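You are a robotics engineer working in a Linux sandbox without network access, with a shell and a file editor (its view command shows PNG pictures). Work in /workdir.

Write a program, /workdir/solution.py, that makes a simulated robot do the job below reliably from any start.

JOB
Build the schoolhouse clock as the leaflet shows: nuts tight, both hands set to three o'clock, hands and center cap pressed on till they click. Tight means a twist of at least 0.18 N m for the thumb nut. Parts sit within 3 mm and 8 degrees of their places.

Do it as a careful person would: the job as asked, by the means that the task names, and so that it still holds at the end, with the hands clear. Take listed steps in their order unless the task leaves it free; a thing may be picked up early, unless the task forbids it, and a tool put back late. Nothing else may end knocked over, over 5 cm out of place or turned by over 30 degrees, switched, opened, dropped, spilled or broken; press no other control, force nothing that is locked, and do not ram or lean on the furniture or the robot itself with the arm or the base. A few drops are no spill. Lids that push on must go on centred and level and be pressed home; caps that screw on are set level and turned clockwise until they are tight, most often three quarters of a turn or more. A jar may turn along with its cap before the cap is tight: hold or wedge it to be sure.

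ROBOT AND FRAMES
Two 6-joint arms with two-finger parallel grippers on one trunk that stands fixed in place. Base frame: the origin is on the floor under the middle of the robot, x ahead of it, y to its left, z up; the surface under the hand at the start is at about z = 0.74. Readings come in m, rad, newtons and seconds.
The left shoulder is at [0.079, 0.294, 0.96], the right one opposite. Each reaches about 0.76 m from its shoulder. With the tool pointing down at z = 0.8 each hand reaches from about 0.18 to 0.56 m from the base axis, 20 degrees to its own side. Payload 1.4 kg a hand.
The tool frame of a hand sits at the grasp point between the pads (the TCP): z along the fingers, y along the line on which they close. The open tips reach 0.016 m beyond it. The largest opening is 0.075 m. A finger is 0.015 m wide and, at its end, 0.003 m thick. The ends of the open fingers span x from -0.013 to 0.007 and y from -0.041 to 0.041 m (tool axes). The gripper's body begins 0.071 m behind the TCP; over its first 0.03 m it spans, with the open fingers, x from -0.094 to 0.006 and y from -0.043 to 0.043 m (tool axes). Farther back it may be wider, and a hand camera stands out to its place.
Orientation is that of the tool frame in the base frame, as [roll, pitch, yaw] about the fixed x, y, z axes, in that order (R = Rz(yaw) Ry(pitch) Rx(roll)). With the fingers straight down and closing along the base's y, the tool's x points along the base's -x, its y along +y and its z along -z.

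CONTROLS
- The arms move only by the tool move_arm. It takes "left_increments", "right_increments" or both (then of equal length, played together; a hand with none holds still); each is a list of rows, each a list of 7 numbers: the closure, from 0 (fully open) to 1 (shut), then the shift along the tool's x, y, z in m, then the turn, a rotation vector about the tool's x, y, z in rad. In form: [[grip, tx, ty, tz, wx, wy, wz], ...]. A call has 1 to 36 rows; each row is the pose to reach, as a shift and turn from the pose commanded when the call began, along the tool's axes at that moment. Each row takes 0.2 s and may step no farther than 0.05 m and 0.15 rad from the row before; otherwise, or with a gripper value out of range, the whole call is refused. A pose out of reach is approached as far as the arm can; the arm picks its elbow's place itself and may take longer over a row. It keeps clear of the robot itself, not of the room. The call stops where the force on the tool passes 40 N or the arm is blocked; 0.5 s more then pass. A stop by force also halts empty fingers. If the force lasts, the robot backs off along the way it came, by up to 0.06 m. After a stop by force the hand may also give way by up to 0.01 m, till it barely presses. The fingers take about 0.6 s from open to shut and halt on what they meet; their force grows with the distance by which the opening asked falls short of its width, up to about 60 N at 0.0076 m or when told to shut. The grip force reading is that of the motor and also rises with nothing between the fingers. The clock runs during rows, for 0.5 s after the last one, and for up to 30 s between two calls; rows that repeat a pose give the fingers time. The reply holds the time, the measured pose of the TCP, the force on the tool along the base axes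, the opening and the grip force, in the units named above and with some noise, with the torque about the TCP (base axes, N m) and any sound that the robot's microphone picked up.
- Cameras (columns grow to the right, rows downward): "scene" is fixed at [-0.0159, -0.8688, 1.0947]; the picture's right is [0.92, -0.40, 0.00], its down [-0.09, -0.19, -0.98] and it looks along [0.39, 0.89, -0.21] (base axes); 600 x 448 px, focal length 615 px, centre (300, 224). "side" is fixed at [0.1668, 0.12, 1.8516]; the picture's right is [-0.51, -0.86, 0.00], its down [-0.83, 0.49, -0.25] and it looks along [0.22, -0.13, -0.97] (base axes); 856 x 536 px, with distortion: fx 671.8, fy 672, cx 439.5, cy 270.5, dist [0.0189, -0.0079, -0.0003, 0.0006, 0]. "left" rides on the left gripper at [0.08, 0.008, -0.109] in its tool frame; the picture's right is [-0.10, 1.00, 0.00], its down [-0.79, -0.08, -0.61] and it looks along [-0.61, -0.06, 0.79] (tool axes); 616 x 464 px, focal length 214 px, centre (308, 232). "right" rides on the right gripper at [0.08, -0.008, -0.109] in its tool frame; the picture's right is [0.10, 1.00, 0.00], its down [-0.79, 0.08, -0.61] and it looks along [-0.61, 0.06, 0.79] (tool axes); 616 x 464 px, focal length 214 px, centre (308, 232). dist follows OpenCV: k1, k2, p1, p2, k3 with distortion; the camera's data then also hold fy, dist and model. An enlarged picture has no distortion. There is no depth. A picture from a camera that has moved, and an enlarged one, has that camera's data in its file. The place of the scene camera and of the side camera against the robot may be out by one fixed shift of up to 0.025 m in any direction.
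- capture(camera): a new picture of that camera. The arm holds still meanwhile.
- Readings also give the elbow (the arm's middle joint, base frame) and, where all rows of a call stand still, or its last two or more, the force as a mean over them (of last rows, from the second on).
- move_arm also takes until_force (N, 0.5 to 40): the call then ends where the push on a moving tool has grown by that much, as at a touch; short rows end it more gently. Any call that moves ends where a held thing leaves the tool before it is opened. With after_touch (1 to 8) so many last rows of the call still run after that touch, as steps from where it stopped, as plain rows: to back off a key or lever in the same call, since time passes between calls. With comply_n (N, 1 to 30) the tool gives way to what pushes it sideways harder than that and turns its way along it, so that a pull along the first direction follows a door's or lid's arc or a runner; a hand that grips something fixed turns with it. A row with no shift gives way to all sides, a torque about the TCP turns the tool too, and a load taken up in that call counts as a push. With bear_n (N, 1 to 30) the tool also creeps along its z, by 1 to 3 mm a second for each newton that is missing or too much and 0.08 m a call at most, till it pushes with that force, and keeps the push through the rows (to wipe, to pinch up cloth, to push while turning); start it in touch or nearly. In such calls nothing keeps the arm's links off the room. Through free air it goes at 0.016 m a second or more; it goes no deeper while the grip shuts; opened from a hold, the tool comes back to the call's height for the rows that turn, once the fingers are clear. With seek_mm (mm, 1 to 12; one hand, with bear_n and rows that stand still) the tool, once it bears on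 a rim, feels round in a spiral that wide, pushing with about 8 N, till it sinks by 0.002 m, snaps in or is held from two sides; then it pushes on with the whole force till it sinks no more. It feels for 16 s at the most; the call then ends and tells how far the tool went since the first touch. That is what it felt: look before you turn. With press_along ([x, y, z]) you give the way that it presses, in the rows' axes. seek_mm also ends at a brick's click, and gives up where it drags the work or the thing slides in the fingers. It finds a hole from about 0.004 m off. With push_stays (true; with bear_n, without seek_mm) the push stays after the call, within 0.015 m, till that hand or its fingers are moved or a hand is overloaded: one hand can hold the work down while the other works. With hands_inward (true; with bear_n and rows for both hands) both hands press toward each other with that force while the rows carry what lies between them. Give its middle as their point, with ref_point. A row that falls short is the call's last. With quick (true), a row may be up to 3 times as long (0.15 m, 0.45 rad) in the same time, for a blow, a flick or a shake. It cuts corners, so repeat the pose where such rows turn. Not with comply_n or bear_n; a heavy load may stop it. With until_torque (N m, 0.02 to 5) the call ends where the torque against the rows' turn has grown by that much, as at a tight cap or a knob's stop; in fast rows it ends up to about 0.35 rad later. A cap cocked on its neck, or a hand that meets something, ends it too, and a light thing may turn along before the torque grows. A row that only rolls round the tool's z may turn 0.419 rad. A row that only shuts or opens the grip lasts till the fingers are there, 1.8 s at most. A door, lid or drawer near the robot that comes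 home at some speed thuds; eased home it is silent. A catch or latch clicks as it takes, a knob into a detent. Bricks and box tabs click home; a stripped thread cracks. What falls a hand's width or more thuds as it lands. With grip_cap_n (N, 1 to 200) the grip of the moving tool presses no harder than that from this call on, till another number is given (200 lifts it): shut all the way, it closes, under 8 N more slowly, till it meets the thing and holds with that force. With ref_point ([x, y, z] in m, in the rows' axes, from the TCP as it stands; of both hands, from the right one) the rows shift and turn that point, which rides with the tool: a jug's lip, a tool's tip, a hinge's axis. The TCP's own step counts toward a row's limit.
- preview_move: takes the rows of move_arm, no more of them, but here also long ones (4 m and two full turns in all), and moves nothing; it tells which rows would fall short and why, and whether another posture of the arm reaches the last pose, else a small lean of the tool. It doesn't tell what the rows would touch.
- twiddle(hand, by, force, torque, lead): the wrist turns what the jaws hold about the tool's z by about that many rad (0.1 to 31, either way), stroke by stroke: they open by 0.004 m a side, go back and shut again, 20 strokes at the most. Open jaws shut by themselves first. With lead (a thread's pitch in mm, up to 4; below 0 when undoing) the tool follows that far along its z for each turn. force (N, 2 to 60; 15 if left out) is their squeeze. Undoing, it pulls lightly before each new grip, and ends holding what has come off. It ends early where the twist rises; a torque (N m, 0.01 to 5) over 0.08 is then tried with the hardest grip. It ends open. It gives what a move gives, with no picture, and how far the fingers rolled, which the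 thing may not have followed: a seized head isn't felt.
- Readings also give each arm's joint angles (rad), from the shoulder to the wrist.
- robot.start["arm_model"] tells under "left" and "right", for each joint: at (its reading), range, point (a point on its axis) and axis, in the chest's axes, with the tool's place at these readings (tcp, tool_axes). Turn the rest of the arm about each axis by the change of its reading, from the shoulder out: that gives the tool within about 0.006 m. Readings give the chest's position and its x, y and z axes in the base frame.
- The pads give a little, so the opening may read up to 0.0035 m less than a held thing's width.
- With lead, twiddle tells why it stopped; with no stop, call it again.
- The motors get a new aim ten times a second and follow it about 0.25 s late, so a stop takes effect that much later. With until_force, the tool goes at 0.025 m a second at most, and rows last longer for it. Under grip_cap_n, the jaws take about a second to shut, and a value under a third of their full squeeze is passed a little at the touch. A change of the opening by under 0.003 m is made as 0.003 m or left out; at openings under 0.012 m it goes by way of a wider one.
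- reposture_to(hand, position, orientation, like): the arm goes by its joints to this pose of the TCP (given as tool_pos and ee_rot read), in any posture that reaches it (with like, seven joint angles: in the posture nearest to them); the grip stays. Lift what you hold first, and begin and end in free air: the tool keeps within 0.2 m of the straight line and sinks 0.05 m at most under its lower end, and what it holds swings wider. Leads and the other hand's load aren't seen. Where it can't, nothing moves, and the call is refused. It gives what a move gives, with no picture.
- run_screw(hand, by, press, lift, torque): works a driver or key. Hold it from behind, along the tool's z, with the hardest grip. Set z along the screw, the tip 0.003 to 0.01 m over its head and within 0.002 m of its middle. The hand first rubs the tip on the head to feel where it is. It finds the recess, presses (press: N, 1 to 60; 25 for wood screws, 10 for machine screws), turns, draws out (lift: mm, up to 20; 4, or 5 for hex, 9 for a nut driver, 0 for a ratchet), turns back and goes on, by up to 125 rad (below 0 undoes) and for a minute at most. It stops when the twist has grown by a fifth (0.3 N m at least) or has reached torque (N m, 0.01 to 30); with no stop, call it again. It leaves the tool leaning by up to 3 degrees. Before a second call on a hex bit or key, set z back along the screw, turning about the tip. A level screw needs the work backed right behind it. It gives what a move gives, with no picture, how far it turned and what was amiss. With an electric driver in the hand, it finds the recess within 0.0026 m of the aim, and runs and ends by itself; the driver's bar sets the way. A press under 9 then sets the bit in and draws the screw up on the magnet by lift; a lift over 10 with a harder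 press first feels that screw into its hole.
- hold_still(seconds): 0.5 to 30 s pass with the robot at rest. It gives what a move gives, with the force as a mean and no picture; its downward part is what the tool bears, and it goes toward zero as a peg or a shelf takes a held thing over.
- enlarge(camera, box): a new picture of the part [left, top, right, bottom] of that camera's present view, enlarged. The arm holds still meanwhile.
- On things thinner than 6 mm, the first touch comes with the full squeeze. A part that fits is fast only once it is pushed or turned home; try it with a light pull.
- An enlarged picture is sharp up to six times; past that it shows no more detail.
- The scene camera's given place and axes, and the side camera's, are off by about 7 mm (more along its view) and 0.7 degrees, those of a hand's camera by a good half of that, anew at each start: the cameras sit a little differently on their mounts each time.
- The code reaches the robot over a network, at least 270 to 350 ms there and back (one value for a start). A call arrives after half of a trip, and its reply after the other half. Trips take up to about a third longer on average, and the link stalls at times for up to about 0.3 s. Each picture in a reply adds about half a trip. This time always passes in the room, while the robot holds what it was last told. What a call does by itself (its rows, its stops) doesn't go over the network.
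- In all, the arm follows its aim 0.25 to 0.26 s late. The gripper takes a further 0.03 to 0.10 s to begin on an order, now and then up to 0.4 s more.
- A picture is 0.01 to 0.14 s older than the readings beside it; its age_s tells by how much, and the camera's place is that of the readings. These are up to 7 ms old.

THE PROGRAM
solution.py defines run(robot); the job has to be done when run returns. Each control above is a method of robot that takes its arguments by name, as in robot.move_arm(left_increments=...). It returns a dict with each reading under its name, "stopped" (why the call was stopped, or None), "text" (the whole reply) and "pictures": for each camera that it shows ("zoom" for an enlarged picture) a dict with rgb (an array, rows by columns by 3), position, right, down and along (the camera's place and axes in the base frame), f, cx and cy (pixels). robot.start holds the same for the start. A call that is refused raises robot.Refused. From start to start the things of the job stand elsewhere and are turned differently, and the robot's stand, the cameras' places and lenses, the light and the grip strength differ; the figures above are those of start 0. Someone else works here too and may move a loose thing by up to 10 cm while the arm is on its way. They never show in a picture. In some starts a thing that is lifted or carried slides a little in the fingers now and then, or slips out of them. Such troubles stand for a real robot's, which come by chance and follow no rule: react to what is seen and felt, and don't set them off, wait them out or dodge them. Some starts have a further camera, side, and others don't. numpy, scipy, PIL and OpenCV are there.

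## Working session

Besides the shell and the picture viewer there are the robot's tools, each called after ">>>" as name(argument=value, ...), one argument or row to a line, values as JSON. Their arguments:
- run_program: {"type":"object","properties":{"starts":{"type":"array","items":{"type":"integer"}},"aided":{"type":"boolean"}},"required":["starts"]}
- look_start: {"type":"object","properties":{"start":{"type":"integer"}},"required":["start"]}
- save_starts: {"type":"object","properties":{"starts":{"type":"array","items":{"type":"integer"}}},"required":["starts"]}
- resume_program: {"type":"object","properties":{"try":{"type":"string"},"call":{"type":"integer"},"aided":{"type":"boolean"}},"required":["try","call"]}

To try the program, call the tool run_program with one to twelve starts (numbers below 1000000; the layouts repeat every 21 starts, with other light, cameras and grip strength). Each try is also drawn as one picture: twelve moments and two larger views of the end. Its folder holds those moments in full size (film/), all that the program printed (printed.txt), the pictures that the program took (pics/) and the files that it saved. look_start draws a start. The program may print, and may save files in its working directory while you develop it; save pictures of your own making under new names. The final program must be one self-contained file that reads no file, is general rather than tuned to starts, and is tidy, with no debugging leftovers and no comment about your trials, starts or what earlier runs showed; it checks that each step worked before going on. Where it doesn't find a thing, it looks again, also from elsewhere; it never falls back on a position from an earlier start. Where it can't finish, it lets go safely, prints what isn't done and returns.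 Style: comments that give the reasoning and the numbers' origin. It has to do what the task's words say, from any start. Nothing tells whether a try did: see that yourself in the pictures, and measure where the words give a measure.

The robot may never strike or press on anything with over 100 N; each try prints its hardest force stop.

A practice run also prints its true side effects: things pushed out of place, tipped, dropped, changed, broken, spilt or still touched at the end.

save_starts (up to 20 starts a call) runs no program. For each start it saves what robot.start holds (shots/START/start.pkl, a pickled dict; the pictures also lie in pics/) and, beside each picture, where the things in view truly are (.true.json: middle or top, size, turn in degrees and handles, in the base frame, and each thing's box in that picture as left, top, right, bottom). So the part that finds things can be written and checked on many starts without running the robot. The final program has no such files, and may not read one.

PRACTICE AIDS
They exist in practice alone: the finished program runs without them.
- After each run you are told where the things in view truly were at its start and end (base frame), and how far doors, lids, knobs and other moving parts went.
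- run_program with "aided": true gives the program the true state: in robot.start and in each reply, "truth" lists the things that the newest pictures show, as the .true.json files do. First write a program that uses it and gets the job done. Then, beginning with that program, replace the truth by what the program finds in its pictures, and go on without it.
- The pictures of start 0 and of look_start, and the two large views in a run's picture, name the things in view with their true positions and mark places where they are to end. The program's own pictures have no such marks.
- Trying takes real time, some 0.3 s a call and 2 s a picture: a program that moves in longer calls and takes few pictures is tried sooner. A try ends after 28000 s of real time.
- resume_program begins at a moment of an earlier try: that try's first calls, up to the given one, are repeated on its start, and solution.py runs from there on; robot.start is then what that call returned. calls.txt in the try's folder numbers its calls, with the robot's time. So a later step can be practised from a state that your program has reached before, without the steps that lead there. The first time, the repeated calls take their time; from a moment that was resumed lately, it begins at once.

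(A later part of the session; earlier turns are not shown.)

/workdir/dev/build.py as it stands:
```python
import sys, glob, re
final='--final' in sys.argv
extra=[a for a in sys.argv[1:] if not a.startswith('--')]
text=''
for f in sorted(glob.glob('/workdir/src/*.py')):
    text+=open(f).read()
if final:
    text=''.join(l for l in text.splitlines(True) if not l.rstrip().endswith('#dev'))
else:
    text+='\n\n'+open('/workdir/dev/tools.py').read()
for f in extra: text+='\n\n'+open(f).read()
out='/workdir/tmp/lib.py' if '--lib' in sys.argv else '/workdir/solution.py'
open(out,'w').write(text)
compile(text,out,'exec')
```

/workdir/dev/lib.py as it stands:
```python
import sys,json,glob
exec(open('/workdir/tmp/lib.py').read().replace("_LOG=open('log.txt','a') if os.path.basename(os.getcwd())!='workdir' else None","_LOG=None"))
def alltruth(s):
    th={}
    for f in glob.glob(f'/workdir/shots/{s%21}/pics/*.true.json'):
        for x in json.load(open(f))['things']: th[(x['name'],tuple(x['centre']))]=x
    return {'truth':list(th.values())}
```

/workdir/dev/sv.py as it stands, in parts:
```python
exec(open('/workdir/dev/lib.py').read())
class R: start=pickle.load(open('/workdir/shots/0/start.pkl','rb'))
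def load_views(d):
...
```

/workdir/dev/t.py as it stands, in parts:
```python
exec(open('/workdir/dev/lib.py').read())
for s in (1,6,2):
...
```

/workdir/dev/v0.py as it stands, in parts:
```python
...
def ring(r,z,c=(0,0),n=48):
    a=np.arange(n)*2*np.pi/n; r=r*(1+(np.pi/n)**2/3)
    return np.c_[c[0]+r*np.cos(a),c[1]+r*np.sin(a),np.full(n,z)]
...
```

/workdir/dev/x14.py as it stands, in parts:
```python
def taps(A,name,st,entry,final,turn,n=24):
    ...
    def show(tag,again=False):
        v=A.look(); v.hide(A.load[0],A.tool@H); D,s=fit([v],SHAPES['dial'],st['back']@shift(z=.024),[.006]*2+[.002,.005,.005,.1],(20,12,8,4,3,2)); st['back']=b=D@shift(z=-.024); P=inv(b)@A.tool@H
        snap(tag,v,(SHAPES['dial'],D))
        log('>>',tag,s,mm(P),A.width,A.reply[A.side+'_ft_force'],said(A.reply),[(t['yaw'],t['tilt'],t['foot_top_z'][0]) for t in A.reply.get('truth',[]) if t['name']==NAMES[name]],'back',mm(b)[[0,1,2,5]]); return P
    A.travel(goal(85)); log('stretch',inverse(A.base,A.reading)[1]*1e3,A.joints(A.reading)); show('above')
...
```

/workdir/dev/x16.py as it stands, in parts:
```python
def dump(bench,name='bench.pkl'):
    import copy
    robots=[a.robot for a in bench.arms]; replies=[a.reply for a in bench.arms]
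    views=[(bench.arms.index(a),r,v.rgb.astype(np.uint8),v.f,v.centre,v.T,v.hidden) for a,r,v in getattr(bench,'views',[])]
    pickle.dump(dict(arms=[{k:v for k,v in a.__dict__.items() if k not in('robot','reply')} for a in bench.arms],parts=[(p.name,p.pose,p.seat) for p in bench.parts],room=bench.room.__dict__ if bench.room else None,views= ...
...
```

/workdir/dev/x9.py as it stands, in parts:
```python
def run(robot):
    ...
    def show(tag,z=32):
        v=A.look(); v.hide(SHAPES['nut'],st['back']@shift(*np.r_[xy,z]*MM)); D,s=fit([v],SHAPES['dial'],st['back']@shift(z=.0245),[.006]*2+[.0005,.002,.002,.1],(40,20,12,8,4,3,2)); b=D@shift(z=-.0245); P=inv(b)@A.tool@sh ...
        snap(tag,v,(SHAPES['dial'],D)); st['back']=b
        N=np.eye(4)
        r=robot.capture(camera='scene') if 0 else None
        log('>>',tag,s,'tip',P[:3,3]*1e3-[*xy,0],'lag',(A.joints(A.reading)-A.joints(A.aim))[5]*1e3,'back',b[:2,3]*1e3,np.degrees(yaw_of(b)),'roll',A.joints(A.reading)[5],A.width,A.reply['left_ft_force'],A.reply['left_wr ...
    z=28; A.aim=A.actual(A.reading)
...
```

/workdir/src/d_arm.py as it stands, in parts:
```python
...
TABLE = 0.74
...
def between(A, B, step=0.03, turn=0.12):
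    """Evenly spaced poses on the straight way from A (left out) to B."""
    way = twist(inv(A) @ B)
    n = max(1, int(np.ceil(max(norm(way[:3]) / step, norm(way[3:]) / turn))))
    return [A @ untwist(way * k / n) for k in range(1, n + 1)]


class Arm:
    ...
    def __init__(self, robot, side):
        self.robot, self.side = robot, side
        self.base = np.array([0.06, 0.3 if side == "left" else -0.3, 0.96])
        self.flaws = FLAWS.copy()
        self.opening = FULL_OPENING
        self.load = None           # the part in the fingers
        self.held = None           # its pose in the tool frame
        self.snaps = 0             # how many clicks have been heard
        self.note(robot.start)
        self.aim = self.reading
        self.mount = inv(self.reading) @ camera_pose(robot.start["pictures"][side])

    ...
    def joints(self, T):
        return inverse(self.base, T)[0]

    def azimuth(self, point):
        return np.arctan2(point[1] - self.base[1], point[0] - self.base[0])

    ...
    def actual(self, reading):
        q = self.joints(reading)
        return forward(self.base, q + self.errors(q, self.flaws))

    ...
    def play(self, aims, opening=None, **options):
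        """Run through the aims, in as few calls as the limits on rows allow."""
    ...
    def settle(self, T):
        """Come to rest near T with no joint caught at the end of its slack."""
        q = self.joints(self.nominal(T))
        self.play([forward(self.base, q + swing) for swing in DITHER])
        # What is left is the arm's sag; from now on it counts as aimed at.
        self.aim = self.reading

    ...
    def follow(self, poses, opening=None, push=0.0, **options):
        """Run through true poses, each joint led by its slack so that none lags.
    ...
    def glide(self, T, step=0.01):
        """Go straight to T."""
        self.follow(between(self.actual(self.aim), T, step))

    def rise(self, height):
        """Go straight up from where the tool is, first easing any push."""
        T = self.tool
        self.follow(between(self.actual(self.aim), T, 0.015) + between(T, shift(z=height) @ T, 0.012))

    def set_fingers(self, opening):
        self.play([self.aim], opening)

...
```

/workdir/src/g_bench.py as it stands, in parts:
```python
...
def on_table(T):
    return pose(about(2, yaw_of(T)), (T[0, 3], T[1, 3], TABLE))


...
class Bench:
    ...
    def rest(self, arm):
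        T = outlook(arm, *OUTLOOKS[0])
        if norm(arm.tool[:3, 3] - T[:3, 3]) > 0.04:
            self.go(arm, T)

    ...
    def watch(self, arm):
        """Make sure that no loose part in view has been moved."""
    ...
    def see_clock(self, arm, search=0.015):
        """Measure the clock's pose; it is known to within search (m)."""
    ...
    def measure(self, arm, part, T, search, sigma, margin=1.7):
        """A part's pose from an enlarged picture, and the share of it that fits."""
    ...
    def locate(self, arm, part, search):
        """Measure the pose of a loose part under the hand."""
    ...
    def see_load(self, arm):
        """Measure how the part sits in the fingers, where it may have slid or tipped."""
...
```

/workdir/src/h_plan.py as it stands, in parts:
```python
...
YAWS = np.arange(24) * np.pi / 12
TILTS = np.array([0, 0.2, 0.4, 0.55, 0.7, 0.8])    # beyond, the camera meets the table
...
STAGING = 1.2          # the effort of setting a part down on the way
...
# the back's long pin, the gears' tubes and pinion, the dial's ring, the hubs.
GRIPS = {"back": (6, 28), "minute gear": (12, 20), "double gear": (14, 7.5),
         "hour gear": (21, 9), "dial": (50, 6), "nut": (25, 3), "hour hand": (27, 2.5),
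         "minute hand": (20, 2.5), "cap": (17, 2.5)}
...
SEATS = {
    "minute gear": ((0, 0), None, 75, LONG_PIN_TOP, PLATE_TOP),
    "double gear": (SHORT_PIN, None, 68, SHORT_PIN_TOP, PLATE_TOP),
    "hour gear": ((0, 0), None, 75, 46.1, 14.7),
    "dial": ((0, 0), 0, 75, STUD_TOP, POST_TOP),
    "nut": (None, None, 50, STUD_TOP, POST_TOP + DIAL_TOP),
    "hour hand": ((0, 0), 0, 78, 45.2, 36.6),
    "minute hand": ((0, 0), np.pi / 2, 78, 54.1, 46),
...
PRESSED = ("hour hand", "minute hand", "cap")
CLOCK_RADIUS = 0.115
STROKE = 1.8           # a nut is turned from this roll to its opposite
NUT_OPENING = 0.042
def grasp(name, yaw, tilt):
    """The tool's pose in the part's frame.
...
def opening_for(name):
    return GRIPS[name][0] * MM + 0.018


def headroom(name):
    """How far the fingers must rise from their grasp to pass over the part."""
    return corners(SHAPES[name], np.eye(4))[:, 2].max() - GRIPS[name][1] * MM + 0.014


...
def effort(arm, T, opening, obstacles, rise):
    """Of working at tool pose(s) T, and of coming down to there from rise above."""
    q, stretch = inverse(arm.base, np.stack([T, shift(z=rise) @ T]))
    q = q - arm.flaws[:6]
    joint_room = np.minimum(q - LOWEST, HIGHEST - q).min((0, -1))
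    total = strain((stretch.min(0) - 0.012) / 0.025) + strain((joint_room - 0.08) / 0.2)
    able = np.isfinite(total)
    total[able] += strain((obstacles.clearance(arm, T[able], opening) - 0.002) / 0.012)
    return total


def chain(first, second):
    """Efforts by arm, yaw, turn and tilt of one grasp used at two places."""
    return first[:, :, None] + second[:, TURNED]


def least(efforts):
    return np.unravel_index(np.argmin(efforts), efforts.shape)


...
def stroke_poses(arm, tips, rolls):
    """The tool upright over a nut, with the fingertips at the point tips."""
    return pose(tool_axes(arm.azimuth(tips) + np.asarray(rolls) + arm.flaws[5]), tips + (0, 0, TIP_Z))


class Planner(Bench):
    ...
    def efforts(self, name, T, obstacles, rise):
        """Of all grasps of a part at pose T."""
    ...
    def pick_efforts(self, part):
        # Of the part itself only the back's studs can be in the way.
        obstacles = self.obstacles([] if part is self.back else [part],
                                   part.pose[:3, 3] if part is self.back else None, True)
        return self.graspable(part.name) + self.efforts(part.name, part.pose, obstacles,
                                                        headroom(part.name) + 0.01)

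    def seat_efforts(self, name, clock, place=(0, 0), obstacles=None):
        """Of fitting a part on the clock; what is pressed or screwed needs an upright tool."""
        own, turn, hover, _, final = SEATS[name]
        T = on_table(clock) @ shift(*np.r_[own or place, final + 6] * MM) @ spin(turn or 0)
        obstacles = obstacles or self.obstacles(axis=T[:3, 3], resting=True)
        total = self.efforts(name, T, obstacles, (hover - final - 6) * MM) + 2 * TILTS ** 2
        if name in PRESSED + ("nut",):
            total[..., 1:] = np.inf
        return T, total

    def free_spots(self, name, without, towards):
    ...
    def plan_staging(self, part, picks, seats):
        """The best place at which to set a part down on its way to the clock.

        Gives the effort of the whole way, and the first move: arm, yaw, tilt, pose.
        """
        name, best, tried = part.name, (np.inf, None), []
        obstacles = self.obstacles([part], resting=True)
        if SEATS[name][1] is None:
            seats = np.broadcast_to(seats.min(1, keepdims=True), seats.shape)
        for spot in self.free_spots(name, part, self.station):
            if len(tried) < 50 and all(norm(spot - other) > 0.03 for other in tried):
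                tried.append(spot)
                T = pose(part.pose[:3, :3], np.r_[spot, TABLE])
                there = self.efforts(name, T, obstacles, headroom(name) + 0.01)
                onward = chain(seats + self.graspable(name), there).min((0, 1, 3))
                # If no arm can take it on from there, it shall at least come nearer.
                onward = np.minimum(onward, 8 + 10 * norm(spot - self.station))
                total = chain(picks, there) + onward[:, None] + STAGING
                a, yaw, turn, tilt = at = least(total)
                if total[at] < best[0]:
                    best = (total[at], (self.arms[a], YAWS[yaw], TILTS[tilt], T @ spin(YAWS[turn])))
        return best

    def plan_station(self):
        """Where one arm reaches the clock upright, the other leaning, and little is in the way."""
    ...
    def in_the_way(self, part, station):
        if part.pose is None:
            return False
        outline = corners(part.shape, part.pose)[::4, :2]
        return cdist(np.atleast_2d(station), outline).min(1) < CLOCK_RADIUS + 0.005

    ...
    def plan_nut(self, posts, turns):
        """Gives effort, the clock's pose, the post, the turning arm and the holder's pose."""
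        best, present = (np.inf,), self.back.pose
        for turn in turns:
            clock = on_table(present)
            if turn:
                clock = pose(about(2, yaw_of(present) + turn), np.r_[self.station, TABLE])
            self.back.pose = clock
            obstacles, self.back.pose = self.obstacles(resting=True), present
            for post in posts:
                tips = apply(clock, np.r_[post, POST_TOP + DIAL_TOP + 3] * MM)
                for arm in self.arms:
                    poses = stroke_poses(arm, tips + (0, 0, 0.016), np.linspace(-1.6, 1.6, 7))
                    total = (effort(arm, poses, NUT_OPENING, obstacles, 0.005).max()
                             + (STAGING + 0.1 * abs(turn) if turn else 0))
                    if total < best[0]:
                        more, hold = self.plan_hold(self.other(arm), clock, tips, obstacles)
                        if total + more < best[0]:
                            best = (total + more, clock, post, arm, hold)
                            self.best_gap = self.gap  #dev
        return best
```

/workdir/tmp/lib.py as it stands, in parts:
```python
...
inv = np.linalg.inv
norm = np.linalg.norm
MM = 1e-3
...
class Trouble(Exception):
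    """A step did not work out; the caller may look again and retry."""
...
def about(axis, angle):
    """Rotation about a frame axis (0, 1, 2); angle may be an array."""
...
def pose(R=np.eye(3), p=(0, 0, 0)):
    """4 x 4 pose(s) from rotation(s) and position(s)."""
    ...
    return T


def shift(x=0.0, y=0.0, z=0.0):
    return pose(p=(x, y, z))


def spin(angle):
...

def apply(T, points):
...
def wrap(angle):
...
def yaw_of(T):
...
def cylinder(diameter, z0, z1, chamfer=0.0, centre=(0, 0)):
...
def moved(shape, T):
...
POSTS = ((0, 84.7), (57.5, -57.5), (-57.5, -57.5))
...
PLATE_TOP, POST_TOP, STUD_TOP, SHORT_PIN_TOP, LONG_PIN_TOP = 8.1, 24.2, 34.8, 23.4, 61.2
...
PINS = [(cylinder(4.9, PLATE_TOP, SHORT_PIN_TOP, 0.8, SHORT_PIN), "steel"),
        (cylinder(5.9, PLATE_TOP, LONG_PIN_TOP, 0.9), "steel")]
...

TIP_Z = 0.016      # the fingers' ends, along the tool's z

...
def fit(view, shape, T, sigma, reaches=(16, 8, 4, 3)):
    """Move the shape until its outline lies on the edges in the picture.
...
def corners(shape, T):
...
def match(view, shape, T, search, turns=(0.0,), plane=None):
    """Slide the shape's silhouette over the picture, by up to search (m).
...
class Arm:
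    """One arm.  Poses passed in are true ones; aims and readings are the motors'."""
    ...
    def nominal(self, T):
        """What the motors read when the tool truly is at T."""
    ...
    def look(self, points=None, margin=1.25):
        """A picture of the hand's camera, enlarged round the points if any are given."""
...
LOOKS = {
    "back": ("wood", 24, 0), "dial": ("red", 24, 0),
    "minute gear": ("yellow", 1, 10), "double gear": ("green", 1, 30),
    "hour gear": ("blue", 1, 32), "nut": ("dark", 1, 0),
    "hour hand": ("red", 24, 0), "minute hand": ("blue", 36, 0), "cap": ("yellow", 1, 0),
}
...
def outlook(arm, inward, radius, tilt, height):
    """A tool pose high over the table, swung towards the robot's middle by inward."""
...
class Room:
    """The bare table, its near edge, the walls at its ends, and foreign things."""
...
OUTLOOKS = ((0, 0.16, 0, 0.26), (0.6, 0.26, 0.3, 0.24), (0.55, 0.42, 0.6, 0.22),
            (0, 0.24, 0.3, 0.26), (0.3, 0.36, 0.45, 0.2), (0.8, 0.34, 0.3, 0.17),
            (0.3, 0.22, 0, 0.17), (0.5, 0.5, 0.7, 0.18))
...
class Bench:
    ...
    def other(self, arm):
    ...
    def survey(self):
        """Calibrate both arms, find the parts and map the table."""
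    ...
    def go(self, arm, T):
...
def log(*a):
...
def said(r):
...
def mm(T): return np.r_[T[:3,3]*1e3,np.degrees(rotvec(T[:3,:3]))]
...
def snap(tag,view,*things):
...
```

```bash
cd /workdir && grep -n "push\|tap" runs/023_start12/log.txt | cut -c1-210 | tail -14
cat > src/i_moves.py <<'EOF'


# -------------------------------------------------------------- manoeuvres

class Fitting:
    """Brings what a hand holds down onto its pin or stud.  Heights are in mm.

    Every move leaves the joints somewhere in their slack, about 0.6 mm from
    where they should be, but the readings tell where.  So the part is tapped
    on lightly, again and again, wherever the hole is most likely to be.
    """

    GRID = (np.indices((61, 61)).transpose(1, 2, 0) - 30) * 0.1

    def __init__(self, bench, arm, part, place, turn):
        self.bench, self.arm, self.part = bench, arm, part
        self.place, self.turn = np.array(place, float), turn
        self.hover, self.entry, self.final = SEATS[part.name][2:]
        self.wanted = np.zeros(2)          # where to land, from place
        self.lead = np.zeros(3)            # x, y and turn added to the aim
        square = (self.GRID ** 2).sum(2)
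        self.odds = np.exp(-square / (2 * 0.6 ** 2)) + 0.05 * np.exp(-square / (2 * 1.5 ** 2))
        self.taps = 0

    def goal(self, height, turn=0.0):
        spot = np.r_[self.place + self.wanted + self.lead[:2], height] * MM
        return self.arm.tool_for(self.bench.back.pose @ shift(*spot)
                                 @ spin(self.turn + self.lead[2] + turn))

    def where(self):
        """The part's offset from its place, its height, and its turn from the right one."""
        T = inv(self.bench.back.pose) @ self.arm.tool @ self.arm.held
        turn = 0 if SEATS[self.part.name][1] is None else wrap(yaw_of(T) - self.turn)
        return T[:2, 3] / MM - self.place, T[2, 3] / MM, turn

    @property
    def height(self):
        return self.where()[1]

    def move(self, heights, push=0.0, turns=0.0):
        self.arm.follow([self.goal(*row) for row in np.broadcast(heights, turns)], push=push)
        log("   at", *self.where(), "push", np.max(push), self.arm.reply[self.arm.side + "_ft_force"], said(self.arm.reply))  #dev

    def correct(self):
        """Half of a miss is chance; the other half is made up for."""
        offset, _, turn = self.where()
        self.lead -= 0.5 * np.r_[offset - self.wanted, turn]

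    def review(self, search=0.0):
        if self.part.name != "dial":       # which hides the back
            self.bench.see_clock(self.arm, search)
        if self.arm.load:
            self.bench.see_load(self.arm)

    def descend(self, height):
        """Go down in stages; False if something is in the way."""
        while self.height > height + 2.5:
            low = max(self.height - 12, height)
            self.move(np.linspace(self.height, low, 4)[1:])
            if self.height > low + 4.5:
                return False
            self.correct()
            if low == height:
                break
        return True

    def tap(self):
        """Lift a little and land with about 3 N."""
        level = self.entry if self.descend(self.entry + 5) else self.height
        if self.taps % 4 == 0:
            self.review()
        self.taps += 1
        self.move(level + np.array([5, 5, 3, 1.5, 0, -1.5, -3]), (0, 0, 0, 0, 0, 1, 2))
        return self.where()[0]

    def rule_out(self, offset, catch):
        """The hole is hardly within catch (mm) of this offset; aim where it now may be."""
        self.odds *= 1 - 0.85 * (norm(self.GRID - offset, axis=2) < catch)
        self.wanted = self.GRID[least(-ndimage.gaussian_filter(self.odds, 5))]

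    def find_hole(self):
        # Press fits have next to no lead-in; bores that turn have a millimetre.
        catch = 0.4 if self.part.name in PRESSED else 0.8
        for _ in range(45):
            offset = self.tap()
            if self.height < self.entry - 2:
                log("CAUGHT", self.part.name, self.taps, offset, "in tool", (inv(self.arm.tool) @ self.bench.back.pose)[:2, :2] @ offset)  #dev
                self.wanted = offset
                return
            self.correct()
            self.rule_out(offset, catch)
        raise Trouble(f"the {self.part.name} does not find its place")

    def land(self, within):
        """Tap till the landing is this close (mm) to where it should be."""
        for k in range(12):
            offset = self.tap()
            if norm(offset - self.wanted) < within * (1 + 0.1 * k):
                break
            self.correct()
        return offset

    def slide_home(self):
        """Lower a gear or the dial, and wiggle it where teeth meet end on or it jams."""
        self.descend(self.final + 4)
        pitch = 0.2 if LOOKS[self.part.name][2] else 0.02
        for turn in (0, 0.5, 1, 1.5, 0.5, -0.5, -1, -1.5, 0, 1, 2, 0, -2, 0):
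            self.move([max(self.height - 4, self.final - 1)] * 2, 2, turn * pitch)
            if self.height < self.final + 1.8:
                return
        raise Trouble(f"the {self.part.name} does not go down")

    def press(self, pushes):
        """Push harder and harder till the click; stop if the fingers slide down instead."""
        snaps, level = self.arm.snaps, max(self.height, self.final)
        for push in pushes:
            self.move([level], push)
            if self.arm.snaps > snaps or self.height < self.final - 2.5:
                break
        return self.arm.snaps > snaps


class Builder(Planner):

    # Handling loose parts

    def close_in(self, arm, T):
        """Go the last bit to T, to within a finger's tolerance."""
        for _ in range(3):
            arm.glide(T, 0.006)
            miss = (arm.tool - T)[:3, 3]
            log("   close in", miss * 1e3)  #dev
            if miss[2] > 0.005:
                raise Trouble("the fingers came down on something")
            if norm(miss) < 0.0018:
                break
            arm.aim = arm.reading

    def grip(self, arm, part, T, H):
        """Take hold of the part, whose pose is T, with the grasp H."""
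        self.close_in(arm, T @ H)
        arm.grasp, arm.held = H, inv(arm.tool) @ T
        arm.held[1, 3] = 0                 # the fingers centre it
        arm.set_fingers(0)
        log("grip", part.name, arm.width * 1e3)  #dev
        if abs(arm.width - GRIPS[part.name][0] * MM) > 0.005:
            raise Trouble(f"the fingers missed the {part.name}")

    def pick(self, arm, part, yaw, tilt):
        log("PICK", part.name, arm.side, yaw, tilt)  #dev
        H, planned, room = grasp(part.name, yaw, tilt), yaw_of(part.pose), headroom(part.name)

        def phase():
            """A round part is taken as planned, whichever way its teeth stand."""
            return spin(part.name in ROUND and planned - yaw_of(part.pose))

        self.shunned.append((arm, part.pose @ H))
        self.rest(self.other(arm))
        self.go(arm, shift(z=room + 0.01) @ part.pose @ H, opening_for(part.name))
        self.watch(arm)
        self.locate(arm, part, 0.012)
        arm.settle(shift(z=room) @ part.pose @ phase() @ H)
        self.locate(arm, part, 0.004)
        self.grip(arm, part, part.pose, phase() @ H)
        arm.grasp, arm.load, part.pose = H, part, None
        arm.rise(0.022)
        self.see_load(arm)

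    def let_go(self, arm, rise, wider=0.012):
        arm.ease()
        arm.set_fingers(arm.width + wider)
        arm.load = None
        arm.rise(rise)

    def put(self, arm, T):
        log("PUT", arm.load.name, mm(T))  #dev
        part = arm.load
        self.go(arm, arm.tool_for(shift(z=0.025) @ T))
        self.watch(arm)
        arm.settle(arm.tool_for(shift(z=0.025) @ T))
        self.see_load(arm)
        arm.follow([arm.tool_for(shift(z=z * MM) @ T) for z in (18, 12, 7, 4, 2, 0, -2, -3)])
        part.pose = on_table(arm.tool @ arm.held)
        self.let_go(arm, headroom(part.name) + 0.003)
        self.locate(arm, part, 0.008)

    def carry(self, part, arm, yaw, tilt, T):
        self.pick(arm, part, yaw, tilt)
        self.put(arm, T)

    def prepare(self, part, seats):
        """Set the part down elsewhere, if need be, till one grasp takes it to its seat.

        Gives that grasp's arm, yaw and tilt, and the turn it will have on the seat.
        """
        for left in (3, 2, 1, 0):
            picks = self.pick_efforts(part)
            direct = chain(picks, seats)[:, :, :None if part.name in ROUND else 1]
            staged, move = np.inf, None
            if left and direct.min() > STAGING + 0.6:
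                staged, move = self.plan_staging(part, picks, seats)
            log("PLAN", part.name, "pick", picks.min(), "seat", seats.min(), "direct", direct.min(), "staged", staged)  #dev
            if staged < direct.min():
                self.carry(part, *move)
            elif np.isfinite(direct.min()):
                a, yaw, turn, tilt = least(direct)
                return self.arms[a], YAWS[yaw], TILTS[tilt], YAWS[turn]
            else:
                break
        raise Trouble(f"the {part.name} cannot be reached")

    # Placing the clock

    def set_up(self):
        """Clear the station and put the back there, turned as suits the dial."""
        self.station = self.plan_station()
        clock = pose(self.back.pose[:3, :3], np.r_[self.station, TABLE])
        bare = self.obstacles(self.parts, resting=True)
        for part in self.parts[2:]:
            if self.in_the_way(part, self.station):
                seats = self.seat_efforts(part.name, clock, obstacles=bare)
                _, move = self.plan_staging(part, self.pick_efforts(part), seats)
                if move is None:
                    raise Trouble(f"the {part.name} cannot be moved out of the way")
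                self.carry(part, *move)
        there = self.efforts("back", clock, self.obstacles([self.back], resting=True),
                             headroom("back") + 0.01)
        onward = chain(self.pick_efforts(self.dial), self.seat_efforts("dial", clock, obstacles=bare))
        total = (chain(self.pick_efforts(self.back), there)
                 + (np.minimum(onward.min((0, 1, 3)), 10) + 0.05 * np.abs(wrap(YAWS)))[:, None])
        log("BACK", total.min())  #dev
        if not np.isfinite(total.min()):
            raise Trouble("the back cannot be reached")
        a, yaw, turn, tilt = least(total)
        self.carry(self.back, self.arms[a], YAWS[yaw], TILTS[tilt], clock @ spin(YAWS[turn]))

    def slide_clock(self, clock):
        """Turn and shift the clock on the table, by the dial's ring."""
        log("SLIDE", mm(clock))  #dev
        seat = self.dial.seat
        obstacles = self.obstacles([p for p in self.parts if p is self.back or p.seat is not None],
                                   resting=True)
        total = sum(self.efforts("dial", on_table(T) @ seat, obstacles, 0.045) + TILTS
                    for T in (self.back.pose, clock))
        if not np.isfinite(total.min()):
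            raise Trouble("the clock cannot be reached")
        a, yaw, tilt = least(total)
        arm, H = self.arms[a], grasp("dial", YAWS[yaw], TILTS[tilt])
        self.come_over(arm, seat @ H, 0.045, opening_for("dial"))
        self.grip(arm, self.dial, self.back.pose @ seat, H)
        start, tool = self.back.pose, arm.tool
        # Of the two ways round, take the one that the wrist can go.
        a, b = arm.joints(tool), arm.joints(clock @ seat @ H)
        rough = (b - a)[[0, 5]].sum()
        angle = rough + wrap(yaw_of(clock) - yaw_of(start) - rough)
        way_there = np.r_[(clock - start)[:2, 3], 0]
        steps = 3 + int(max(abs(angle) / 0.1, norm(way_there) / 0.008))
        poses = [pose(about(2, t * angle) @ start[:3, :3], start[:3, 3] + t * way_there)
                 for t in np.linspace(0, 1, steps)]
        arm.follow([T @ inv(start) @ tool for T in poses])
        self.back.pose = on_table(arm.tool @ inv(tool) @ start)
        self.let_go(arm, 0.045)
        self.see_clock(arm)

    def come_over(self, arm, T, rise, opening):
        """Bring the empty hand to rest above the tool pose T of the clock's frame."""
        self.rest(self.other(arm))
        self.go(arm, shift(z=rise) @ self.back.pose @ T, opening)
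        self.see_clock(arm)
        arm.settle(shift(z=rise) @ self.back.pose @ T)
        self.see_clock(arm, 0)

    # Fitting

    def approach(self, fitting):
        arm = fitting.arm
        self.go(arm, fitting.goal(fitting.hover))
        fitting.review(0.015)
        arm.settle(fitting.goal(fitting.hover))

    def see_axle(self, arm):
        """Where the long pin and the gears' tubes stand (mm), since the dial has play."""
        shape = [(piece, material) for part in self.parts[2:] if part.name in ("hour gear", "minute gear")
                 for piece, material in moved(part.shape[-2:], shift(z=part.seat[2, 3]))]
        shape = sorted(shape + PINS[1:], key=lambda item: item[0][:, 2].max())
        return shape

    def fit_part(self, part):
        """Put a gear, the dial, a hand or the cap on."""
        place, turn, hover, _, final = SEATS[part.name]
        arm, yaw, tilt, more = self.prepare(part, self.seat_efforts(part.name, self.back.pose))
        turn = (turn or 0) + more
        if part is self.dial:
            # The dial will hide the back, so the hand looks first, from where it will be.
            T = shift(z=final * MM) @ grasp("dial", yaw, tilt)
            self.come_over(arm, T, 0.045, opening_for("dial"))
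        self.pick(arm, part, yaw, tilt)
        fitting = Fitting(self, arm, part, place, turn)
        if part.name == "double gear":     # its wheel only just clears the minute gear's tube
            fitting.wanted = np.array([4.0, 0])
        self.approach(fitting)
        fitting.descend(fitting.entry + 6)
        fitting.wanted = np.zeros(2)
        fitting.find_hole()
        if part.name in PRESSED:
            fitting.descend(final + 3)
            part.done = fitting.press(np.arange(4, 23, 1.5))
        else:
            fitting.slide_home()
        part.seat = shift(*np.r_[place, final] * MM) @ spin(
            yaw_of(inv(self.back.pose) @ arm.tool @ arm.held) if part.name in ROUND else turn)
        self.let_go(arm, (hover - final) * MM, 0.008)
        self.see_clock(arm)
        T = self.see_fitted(arm, part)
        part.done = part.done or part.name not in PRESSED

    def see_fitted(self, arm, part):
        """A fitted part's pose against its seat."""
        seat = self.back.pose @ part.seat
        if part is self.dial:
            return np.eye(4)
        T, share = self.measure(arm, part, seat, 0.004, (0.001, 0.001, 0.004, 0.002, 0.002, 0.2))
        log("FITTED", part.name, share, mm(inv(seat) @ T))  #dev
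        return inv(seat) @ T

    def hold_down(self, arm, T):
        """Press on the dial; without that the clock would turn along with a nut."""
        self.shunned.append((arm, T))
        self.go(arm, shift(z=0.025) @ T, 0)
        arm.settle(shift(z=0.025) @ T)
        arm.follow([shift(z=z * MM) @ T for z in (18, 12, 7, 3, 0, 0, 0, 0)],
                   push=(0, 0, 0, 0, 2, 7, 13, HOLD_PUSH))
        log("HOLD", mm(inv(T) @ arm.tool), arm.reply[arm.side + "_ft_force"])  #dev

    def fit_nut(self):
        """Start the handiest nut on the handiest free stud, and screw it down."""
        nuts = [part for part in self.parts if part.name == "nut"]
        posts = [post for post in POSTS if all(
            nut.seat is None or norm(nut.seat[:2, 3] / MM - post) > 10 for nut in nuts)]
        plan = self.plan_nut(posts, [0])
        log("NUT", plan[0], getattr(self, "best_gap", 0) * 1e3)  #dev
        if plan[0] > STAGING + 0.6:
            turned = self.plan_nut(posts, wrap(YAWS[1:]))
            log("NUT turned", turned[0], self.best_gap * 1e3)  #dev
            if turned[0] < plan[0]:
                self.slide_clock(turned[1])
                plan = self.plan_nut(posts, [0])
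        if not np.isfinite(plan[0]):
            raise Trouble("no stud can be reached")
        _, clock, post, arm, hold = plan
        hold = inv(clock) @ hold
        seats = np.full((2, 24, len(TILTS)), np.inf)
        seats[self.arms.index(arm), :, 0] = 0
        nut = min((nut for nut in nuts if nut.seat is None),
                  key=lambda nut: chain(self.pick_efforts(nut), seats).min())
        _, yaw, _, _ = self.prepare(nut, seats)
        self.pick(arm, nut, yaw, 0)
        stud = apply(self.back.pose, np.r_[post, STUD_TOP] * MM)
        turn = arm.azimuth(stud) + arm.flaws[5] + STROKE - yaw - yaw_of(self.back.pose)
        fitting = Fitting(self, arm, nut, post, turn)
        self.approach(fitting)
        self.hold_down(self.other(arm), on_table(self.back.pose) @ hold)
        self.start_nut(fitting)
        self.screw_down(arm, nut)
        self.let_go(arm, 0.03)
        self.other(arm).rise(0.03)
        self.rest(self.other(arm))

    def start_nut(self, fitting):
        """Turn the nut on the stud's end till a light pull no longer lifts it."""
        arm, turns = fitting.arm, np.linspace(0, -2 * STROKE, 28)
        for _ in range(6):
            offset = fitting.land(0.6)
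            fitting.move(fitting.entry - 2, 1.5, turns)
            low = fitting.height
            fitting.move(low + np.array([1, 4, 7]), 0, turns[-1])
            log("STARTED?", offset, low, fitting.height)  #dev
            if fitting.height < low + 3.5:
                fitting.part.seat = shift(*np.r_[fitting.place, low] * MM)
                fitting.move([low], 0, turns[-1])
                arm.load = None
                return
            fitting.move(fitting.entry + 7, 0, turns[::-1])
            fitting.rule_out(offset, 0.8)
        raise Trouble("the nut does not take the thread")

    def screw_down(self, arm, nut):
        """Turn the nut, stroke by stroke, till it is tight."""
        final, twists = SEATS["nut"][4], [0, 0]
        for stroke in range(20):
            arm.ease()
            arm.set_fingers(NUT_OPENING)
            T = self.back.pose @ nut.seat
            roll = arm.joints(arm.reading)[5]
            arm.follow(stroke_poses(arm, T[:3, 3] + (0, 0, 0.006),
                                    np.linspace(roll, STROKE, 13)), quick=True)
            if stroke % 4 == 0:
                self.see_clock(arm, 0)
            T, share = self.measure(arm, nut, self.back.pose @ nut.seat, 0.004,
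                                    (0.002, 0.002, 0.002, 0.002, 0.002, 0.01))
            seen = (inv(self.back.pose) @ T)[:3, 3]
            log("STROKE", stroke, share, (seen - nut.seat[:3, 3]) * 1e3, seen[2] * 1e3)  #dev
            if share < 0.5 or norm(seen - nut.seat[:3, 3]) > 0.004:
                raise Trouble("the nut is not seen on its stud")
            nut.seat[2, 3] = max(seen[2], final * MM)
            T = pose(p=(T[0, 3], T[1, 3], (self.back.pose @ nut.seat)[2, 3]))
            self.grip(arm, nut, T, inv(T) @ stroke_poses(arm, T[:3, 3] + (0, 0, 0.003), STROKE))
            H = inv(T) @ arm.tool
            poses = [T @ spin(turn) @ H for turn in np.linspace(0, -2 * STROKE, 28)[1:]]
            # With a pitch of 1 mm a stroke gains 0.6 mm; the last ones go in small steps.
            size = 27 if seen[2] > (final + 1.5) * MM else 3
            for k in range(0, 27, size):
                arm.follow(poses[k:k + size])
                twists.append(arm.reply[arm.side + "_wrist_torque"][2])
                log("   twist", twists[-1], "lag", (arm.joints(arm.reading) - arm.joints(arm.aim))[5] * 1e3, arm.reply[arm.side + "_ft_force"], said(arm.reply))  #dev
                if size == 3 and np.mean(twists[-2:]) > TIGHT:
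                    nut.seat[2, 3], nut.done = final * MM, True
                    return
            nut.seat[2, 3] -= 0.5 * MM
        raise Trouble("the nut does not get tight")
EOF
cat > src/j_job.py <<'EOF'


# --------------------------------------------------------------------- job

ORDER = ("minute gear", "double gear", "hour gear", "dial", "nut", "nut", "nut",
         "hour hand", "minute hand", "cap")


class Job(Builder):

    def step(self, name):
        if name == "nut":
            self.fit_nut()
        else:
            self.fit_part(next(part for part in self.parts if part.name == name))

    def build(self, first=0):
        if self.room is None:
            self.survey()
            checkpoint(self, -1)  #dev
        if self.station is None:
            self.set_up()
        for k, name in enumerate(ORDER):
            if k >= first:
                checkpoint(self, k)  #dev
                self.shunned = []
                self.step(name)
        for arm in self.arms:
            self.rest(arm)


def run(robot):
    robot = Counted(robot)  #dev
    job = Job(robot)
    try:
        job.build()
    except Trouble as trouble:
        print("Not done:", trouble)
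EOF
python3 - <<'EOF'
p='/workdir/src/h_plan.py'; s=open(p).read()
s=s.replace('        return T, total\n','        return total\n')
s=s.replace('''CLOCK_RADIUS = 0.115
''','''ROUND = [name for name, seat in SEATS.items() if seat[1] is None]
CLOCK_RADIUS = 0.115
HOLD_PUSH = 18         # N; with 16 N the clock stood 0.33 N m before it slid
TIGHT = 0.33           # N m as read; the task's 0.18, the wrist's friction and noise
''')
s=s.replace('if SEATS[name][1] is None:\n            seats','if name in ROUND:\n            seats')
open(p,'w').write(s)
p='/workdir/src/d_arm.py'; s=open(p).read()
a=s.index('    def rise('); b=s.index('    def set_fingers')
s=s[:a]+'''    def ease(self):
        """Stop pushing."""
        self.glide(self.tool, 0.015)

    def rise(self, height):
        T = self.tool
        self.follow(between(self.actual(self.aim), T, 0.015)
                    + between(T, shift(z=height) @ T, 0.012))

    def tool_for(self, T):
        """The tool pose that brings the load to T; a round one need not be turned for it."""
        if self.load is None or self.load.name in ROUND:
            T = T @ spin(yaw_of(self.grasp @ self.held))
        return T @ inv(self.held)

'''+s[b:]
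s=s.replace('''        self.snaps = 0 ''','''        self.grasp = None          # the tool's pose on it, as that was planned
        self.snaps = 0 ''')
open(p,'w').write(s)
EOF
cat >> dev/tools.py <<'EOF'
class Counted:
    def __init__(s,robot): s._r=robot; s.start=robot.start; s.calls=0
    def __getattr__(s,k):
        f=getattr(s._r,k)
        def g(*a,**kw):
            s.calls+=1; return f(*a,**kw)
        return g
def checkpoint(job,k):
    ix=lambda p: None if p is None else job.parts.index(p)
    views=[(v.rgb.astype(np.uint8),v.f,v.centre,v.T,v.hidden) for a,r,v in getattr(job,'views',[])] if k==-1 else []
    pickle.dump(dict(arms=[{n:(ix(v) if n=='load' else v) for n,v in a.__dict__.items() if n not in('robot','reply')} for a in job.arms],
      parts=[{n:v for n,v in p.__dict__.items() if n!='shape'} for p in job.parts],room=job.room.__dict__,station=job.station,views=views,
      pictures={c:{n:(v if n!='rgb' else np.asarray(v,np.uint8)) for n,v in job.arms[0].robot.start['pictures'][c].items()} for c in('left','right')}),open('cp%d.pkl'%k,'wb'))
    log('=====',k,'calls',getattr(job.arms[0].robot,'calls',0),'cpu',time.process_time())
def restore(robot,path):
    S=pickle.load(open(path,'rb')); robot=Counted(robot); robot.start=dict(robot.start,pictures=S['pictures']); job=Job(robot)
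    for a,d in zip(job.arms,S['arms']):
        a.__dict__.update(d); a.load=None if d['load'] is None else job.parts[d['load']]
    for p,d in zip(job.parts,S['parts']): p.__dict__.update(d)
    job.room=Room.__new__(Room); job.room.__dict__.update(S['room']); job.station=S['station']
    return job
EOF
python3 dev/build.py --lib; python3 -m pyflakes tmp/lib.py 2>/dev/null | head
```

```text
14: 664.6 >> tap 0.774 [-0.48  1.12 44.71  0.05 -0.14 -0.08] 0.0258 [-1.9, -1.1, 1.9]  [(17.0, 1, 0.785)] back [407.34  -2.94 740.84  17.5 ]
15: 667.5 >> tap 0.767 [-0.22  0.19 44.59 -0.07 -0.21  0.04] 0.0258 [-2.3, -3.2, 0.5]  [(17.0, 1, 0.784)] back [407.26  -3.48 740.74  17.5 ]
16: 670.4 >> tap 0.791 [-1.03  0.24 44.53  0.02 -0.05  0.17] 0.0258 [-4.0, -1.6, 0.9]  [(17.0, 2, 0.784)] back [407.92  -4.24 740.62  17.37]
17: 673.3 >> tap 0.76 [ 0.72 -1.38 44.86  0.21  0.04 -0.07] 0.0258 [-2.6, -3.2, 1.3]  [(17.0, 1, 0.785)] back [407.24  -3.47 740.77  17.49]
18: 676.7 >> tap 0.75 [ 0.94 -0.83 44.83  0.22 -0.09 -0.13] 0.0258 [-2.1, -1.1, 1.0]  [(17.0, 1, 0.785)] back [406.81  -2.8  741.    17.55]
19: 679.6 >> tap 0.767 [ 0.64 -0.44 39.66 -0.31  0.28 -0.09] 0.0258 [-2.5, -1.3, -0.2]  [(17.0, 1, 0.779)] back [406.68  -2.82 741.26  17.56]
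20: 682.6 >> tap 0.752 [ 0.52 -0.6  41.47 -0.33  0.05 -0.12] 0.0258 [0.6, 0.3, 0.9]  [(17.0, 2, 0.781)] back [406.39  -2.39 741.14  17.53]
21: 684.3 >> push 4 0.756 [ 0.01 -0.52 38.03 -0.31  0.06 -0.11] 0.0258 [-3.6, -2.7, 1.2]  [(17.0, 2, 0.778)] back [405.78  -2.63 740.8   17.63]
22: 686.0 >> push 6 0.761 [-0.   -0.47 37.83 -0.13 -0.32  0.01] 0.0258 [1.8, 1.5, 7.2]  [(17.0, 2, 0.777)] back [406.02  -2.57 740.47  17.63]
23: 687.7 >> push 8 0.773 [ 0.05 -0.44 37.79 -0.13 -0.32  0.  ] 0.0258 [-1.4, -1.5, 6.9]  [(17.0, 2, 0.777)] back [405.47  -2.23 740.02  17.64]
24: 689.4 >> push 10 0.766 [ 0.07 -0.35 37.78 -0.18 -0.33  0.02] 0.0258 [-2.8, -3.4, 8.0]  [(17.0, 2, 0.777)] back [405.78  -2.59 739.62  17.63]
25: 691.0 >> push 12 0.765 [ 0.25 -0.28 37.63 -0.23  0.08  0.04] 0.0258 [-2.8, -2.8, 9.5]  [(17.0, 2, 0.777)] back [405.53  -2.44 739.2   17.61]
26: 692.8 >> push 14 0.755 [ 0.37 -0.33 37.41 -0.23  0.02 -0.07] 0.0258 [1.3, 0.0, 13.7]  [(17.0, 2, 0.777)] back [405.37  -2.24 739.02  17.71]
27: 694.5 >> push 16 0.749 [ 0.49 -0.2  36.56 -0.37  0.2  -0.05] 0.0258 [3.1, 2.3, 16.1] heard: snap [(17.0, 2, 0.776)] back [405.38  -1.91 738.77  17.69]
```

```bash
cd /workdir && python3 - <<'EOF'
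p='/workdir/src/i_moves.py'; s=open(p).read()
s=s.replace('''            if self.arm.snaps > snaps or self.height < self.final - 2.5:''','''            # The arm gives 0.14 mm to the newton more than its motors tell.
            if self.arm.snaps > snaps or self.height + 0.14 * push < self.final - 1.5:''')
a=s.index('    def see_axle('); b=s.index('    def fit_part(')
s=s[:a]+'''    def see_axle(self, arm):
        """Where (mm) the gears' tubes stand against the dial, which has play on its studs."""
        view = arm.look(corners(AXLE, self.back.pose), 1.6)
        T, _ = match(view, AXLE, self.back.pose, 0.004)
        T, share = fit(view, AXLE, T, (0.002, 0.002) + (1e-4,) * 4, (12, 8, 4, 3))
        snap("axle", view, (AXLE, T))  #dev
        offset = (inv(self.back.pose) @ T)[:2, 3] / MM
        log("AXLE", share, offset)  #dev
        return offset if share > 0.5 and norm(offset) < 2 else np.zeros(2)

'''+s[b:]
s=s.replace('''        if part is self.dial:
            # The dial will hide the back, so the hand looks first, from where it will be.
            T = shift(z=final * MM) @ grasp("dial", yaw, tilt)
            self.come_over(arm, T, 0.045, opening_for("dial"))
''','''        if part.name in ("dial", "hour hand"):
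            # These hide what they go on, so the hand looks first, from where it will be.
            T = shift(z=final * MM) @ grasp(part.name, yaw, tilt)
            self.come_over(arm, T, 0.042, opening_for(part.name))
        if part.name == "hour hand":
            self.axle = self.see_axle(arm)
        if part.name in PRESSED:
            place = self.axle
''')
s=s.replace('''class Builder(Planner):

''','''class Builder(Planner):

    axle = np.zeros(2)

''')
open(p,'w').write(s)
p='/workdir/src/b_models.py'; s=open(p).read()
s=s.replace('''TIP_Z = 0.016''','''# What stands out of the dial once the gears are on, in the back's frame.
AXLE = [(cylinder(21, 28, 36.6), "unseen"), (cylinder(18.1, 36.6, 45, 0.5), "blue"),
        (cylinder(11.9, 45, 46.1), "yellow"), (cylinder(9.8, 46.1, 54.05), "yellow"),
        (cylinder(5.9, 54.05, LONG_PIN_TOP, 0.9), "unseen")]

TIP_Z = 0.016''')
open(p,'w').write(s)
p='/workdir/src/h_plan.py'; s=open(p).read()
s=s.replace('78, 45.2, 36.6','78, 45, 36.6')
open(p,'w').write(s)
p='/workdir/dev/tools.py'; s=open(p).read()
s=s.replace("station=job.station,","station=job.station,axle=job.axle,").replace("job.station=S['station']","job.station=S['station']; job.axle=S['axle']")
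open(p,'w').write(s)
EOF
python3 dev/build.py --lib
cat > dev/dry.py <<'EOF'
# planner dry run: python3 dev/dry.py [-v] files...
exec(open('/workdir/dev/lib.py').read())
VERB='-v' in sys.argv
_log=log; out=[]
def log(*a):
    if VERB: _log(*a)
    if a[0]=='station': out.append('st(%.2f,%.2f) c%.1f n%.2f f%.2f'%(*a[1],a[2],a[3],a[4]))
    if a[0]=='go' and a[3]<-1: out.append('!go%.0f'%a[3])
def checkpoint(*a): pass
class R: start=pickle.load(open('/workdir/shots/0/start.pkl','rb'))
SH={'minute gear':'mg','double gear':'dg','hour gear':'hg','dial':'D','nut':'n','hour hand':'hh','minute hand':'mh','cap':'c','back':'B'}
def put_at(arm,T): arm.reading=arm.aim=arm.nominal(T)
def travel(arm,stops,opening=None):
    put_at(arm,stops[-1])
    if opening is not None: arm.width=arm.opening=opening
Arm.travel=travel
class Dry(Job):
    def pick(s,arm,part,yaw,tilt):
        H=grasp(part.name,yaw,tilt); s.rest(s.other(arm)); s.go(arm,shift(z=headroom(part.name)+.01)@part.pose@H,opening_for(part.name))
        put_at(arm,shift(z=.022)@part.pose@H); arm.load,arm.grasp,arm.held,part.pose=part,H,inv(H),None; arm.width=GRIPS[part.name][0]*MM
        out.append('%s:%s%d'%(SH[part.name],arm.side[0].upper(),round(tilt*10)))
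    def put(s,arm,T):
        s.go(arm,arm.tool_for(shift(z=.025)@T)); p=arm.load; put_at(arm,arm.tool_for(shift(z=headroom(p.name))@T)); p.pose=T; arm.load=None; out[-1]+='>'
    def fit_part(s,part):
        place,turn,hover,_,final=SEATS[part.name]
        arm,yaw,tilt,more=s.prepare(part,s.seat_efforts(part.name,s.back.pose)); s.pick(arm,part,yaw,tilt)
        F=Fitting(s,arm,part,place,(turn or 0)+more); s.go(arm,F.goal(hover)); part.seat=shift(*np.r_[place,final]*MM)@spin(F.turn); arm.load=None
    def slide_clock(s,clock): out.append('TURN%d'%np.degrees(wrap(yaw_of(clock)-yaw_of(s.back.pose)))); s.back.pose=clock
    def approach(s,F): s.go(F.arm,F.goal(F.hover))
    def hold_down(s,arm,T): s.go(arm,shift(z=.025)@T,0); out.append('gap%.0f'%(s.best_gap*1e3))
    def start_nut(s,F): F.part.seat=shift(*np.r_[F.place,28]*MM); F.arm.load=None
    def screw_down(s,*a): pass
    def let_go(s,*a): pass
Arm.rise=lambda *a: None
for f in [a for a in sys.argv[1:] if a[0]!='-']:
    S=pickle.load(open(f,'rb')); job=Dry(R); out.clear(); t=time.time()
    for a,d in zip(job.arms,S['arms']): a.flaws=d['flaws']; put_at(a,outlook(a,*OUTLOOKS[0]))
    for p,d in zip(job.parts,S['parts']): p.pose=d[1] if isinstance(d,tuple) else d['pose']
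    job.room=Room.__new__(Room); job.room.__dict__.update(S['room'])
    try: job.build()
    except Trouble as e: out.append('TROUBLE '+str(e))
    print(f.split('/')[1],' '.join(out),'%.0fs'%(time.time()-t),flush=True)
EOF
python3 dev/dry.py runs/025_start{0,2,3,4,5,7}/bench.pkl
```

```text
025_start0 st(0.36,0.04) c0.8 n0.40 f0.45 dg:R0> n:L0> mh:L0> B:L0> mg:R0 dg:R0 hg:L6 D:L0 n:L0 gap23 n:L0 gap32 n:R6> n:R0 gap17 hh:R4> hh:R0 mh:L0 c:R0 4s
025_start2 st(0.41,0.11) c1.1 n0.39 f0.53 mg:L0> n:L0> hh:L0> B:L0> mg:L0 dg:L7 hg:L6 D:L0 n:L0 gap44 TURN-45 n:L0 gap40 TURN-45 n:R6> n:R0 gap41 hh:L0 mh:L0 c:R6> c:L0 9s
025_start3 st(0.40,0.10) c0.2 n0.39 f0.52 B:L0> mg:L6 dg:L6 hg:R4 D:L2 !go-4 n:L0 gap32 n:R0 gap43 TURN-59 n:L4> n:L0 gap39 hh:R7> hh:L0 mh:L0 c:L0 4s
025_start4 st(0.41,0.12) c0.7 n0.39 f0.54 n:L0> B:L0> mg:R6 dg:L6 hg:L6 D:L0 n:L0 gap42 n:R0 gap25 n:L0 gap45 hh:L7> hh:L0 !go-5 mh:L2> mh:L0 c:R8> c:L0 4s
025_start5 st(0.45,-0.14) c2.5 n0.42 f0.58 dg:R0> n:R0> B:R0> mg:R0 dg:R0 hg:R0 TROUBLE the dial cannot be reached 1s
025_start7 st(0.36,-0.08) c0.5 n0.37 f0.48 n:R0> n:R0> B:R6> mg:R0 dg:R0 hg:R0 TROUBLE the dial cannot be reached 1s
```

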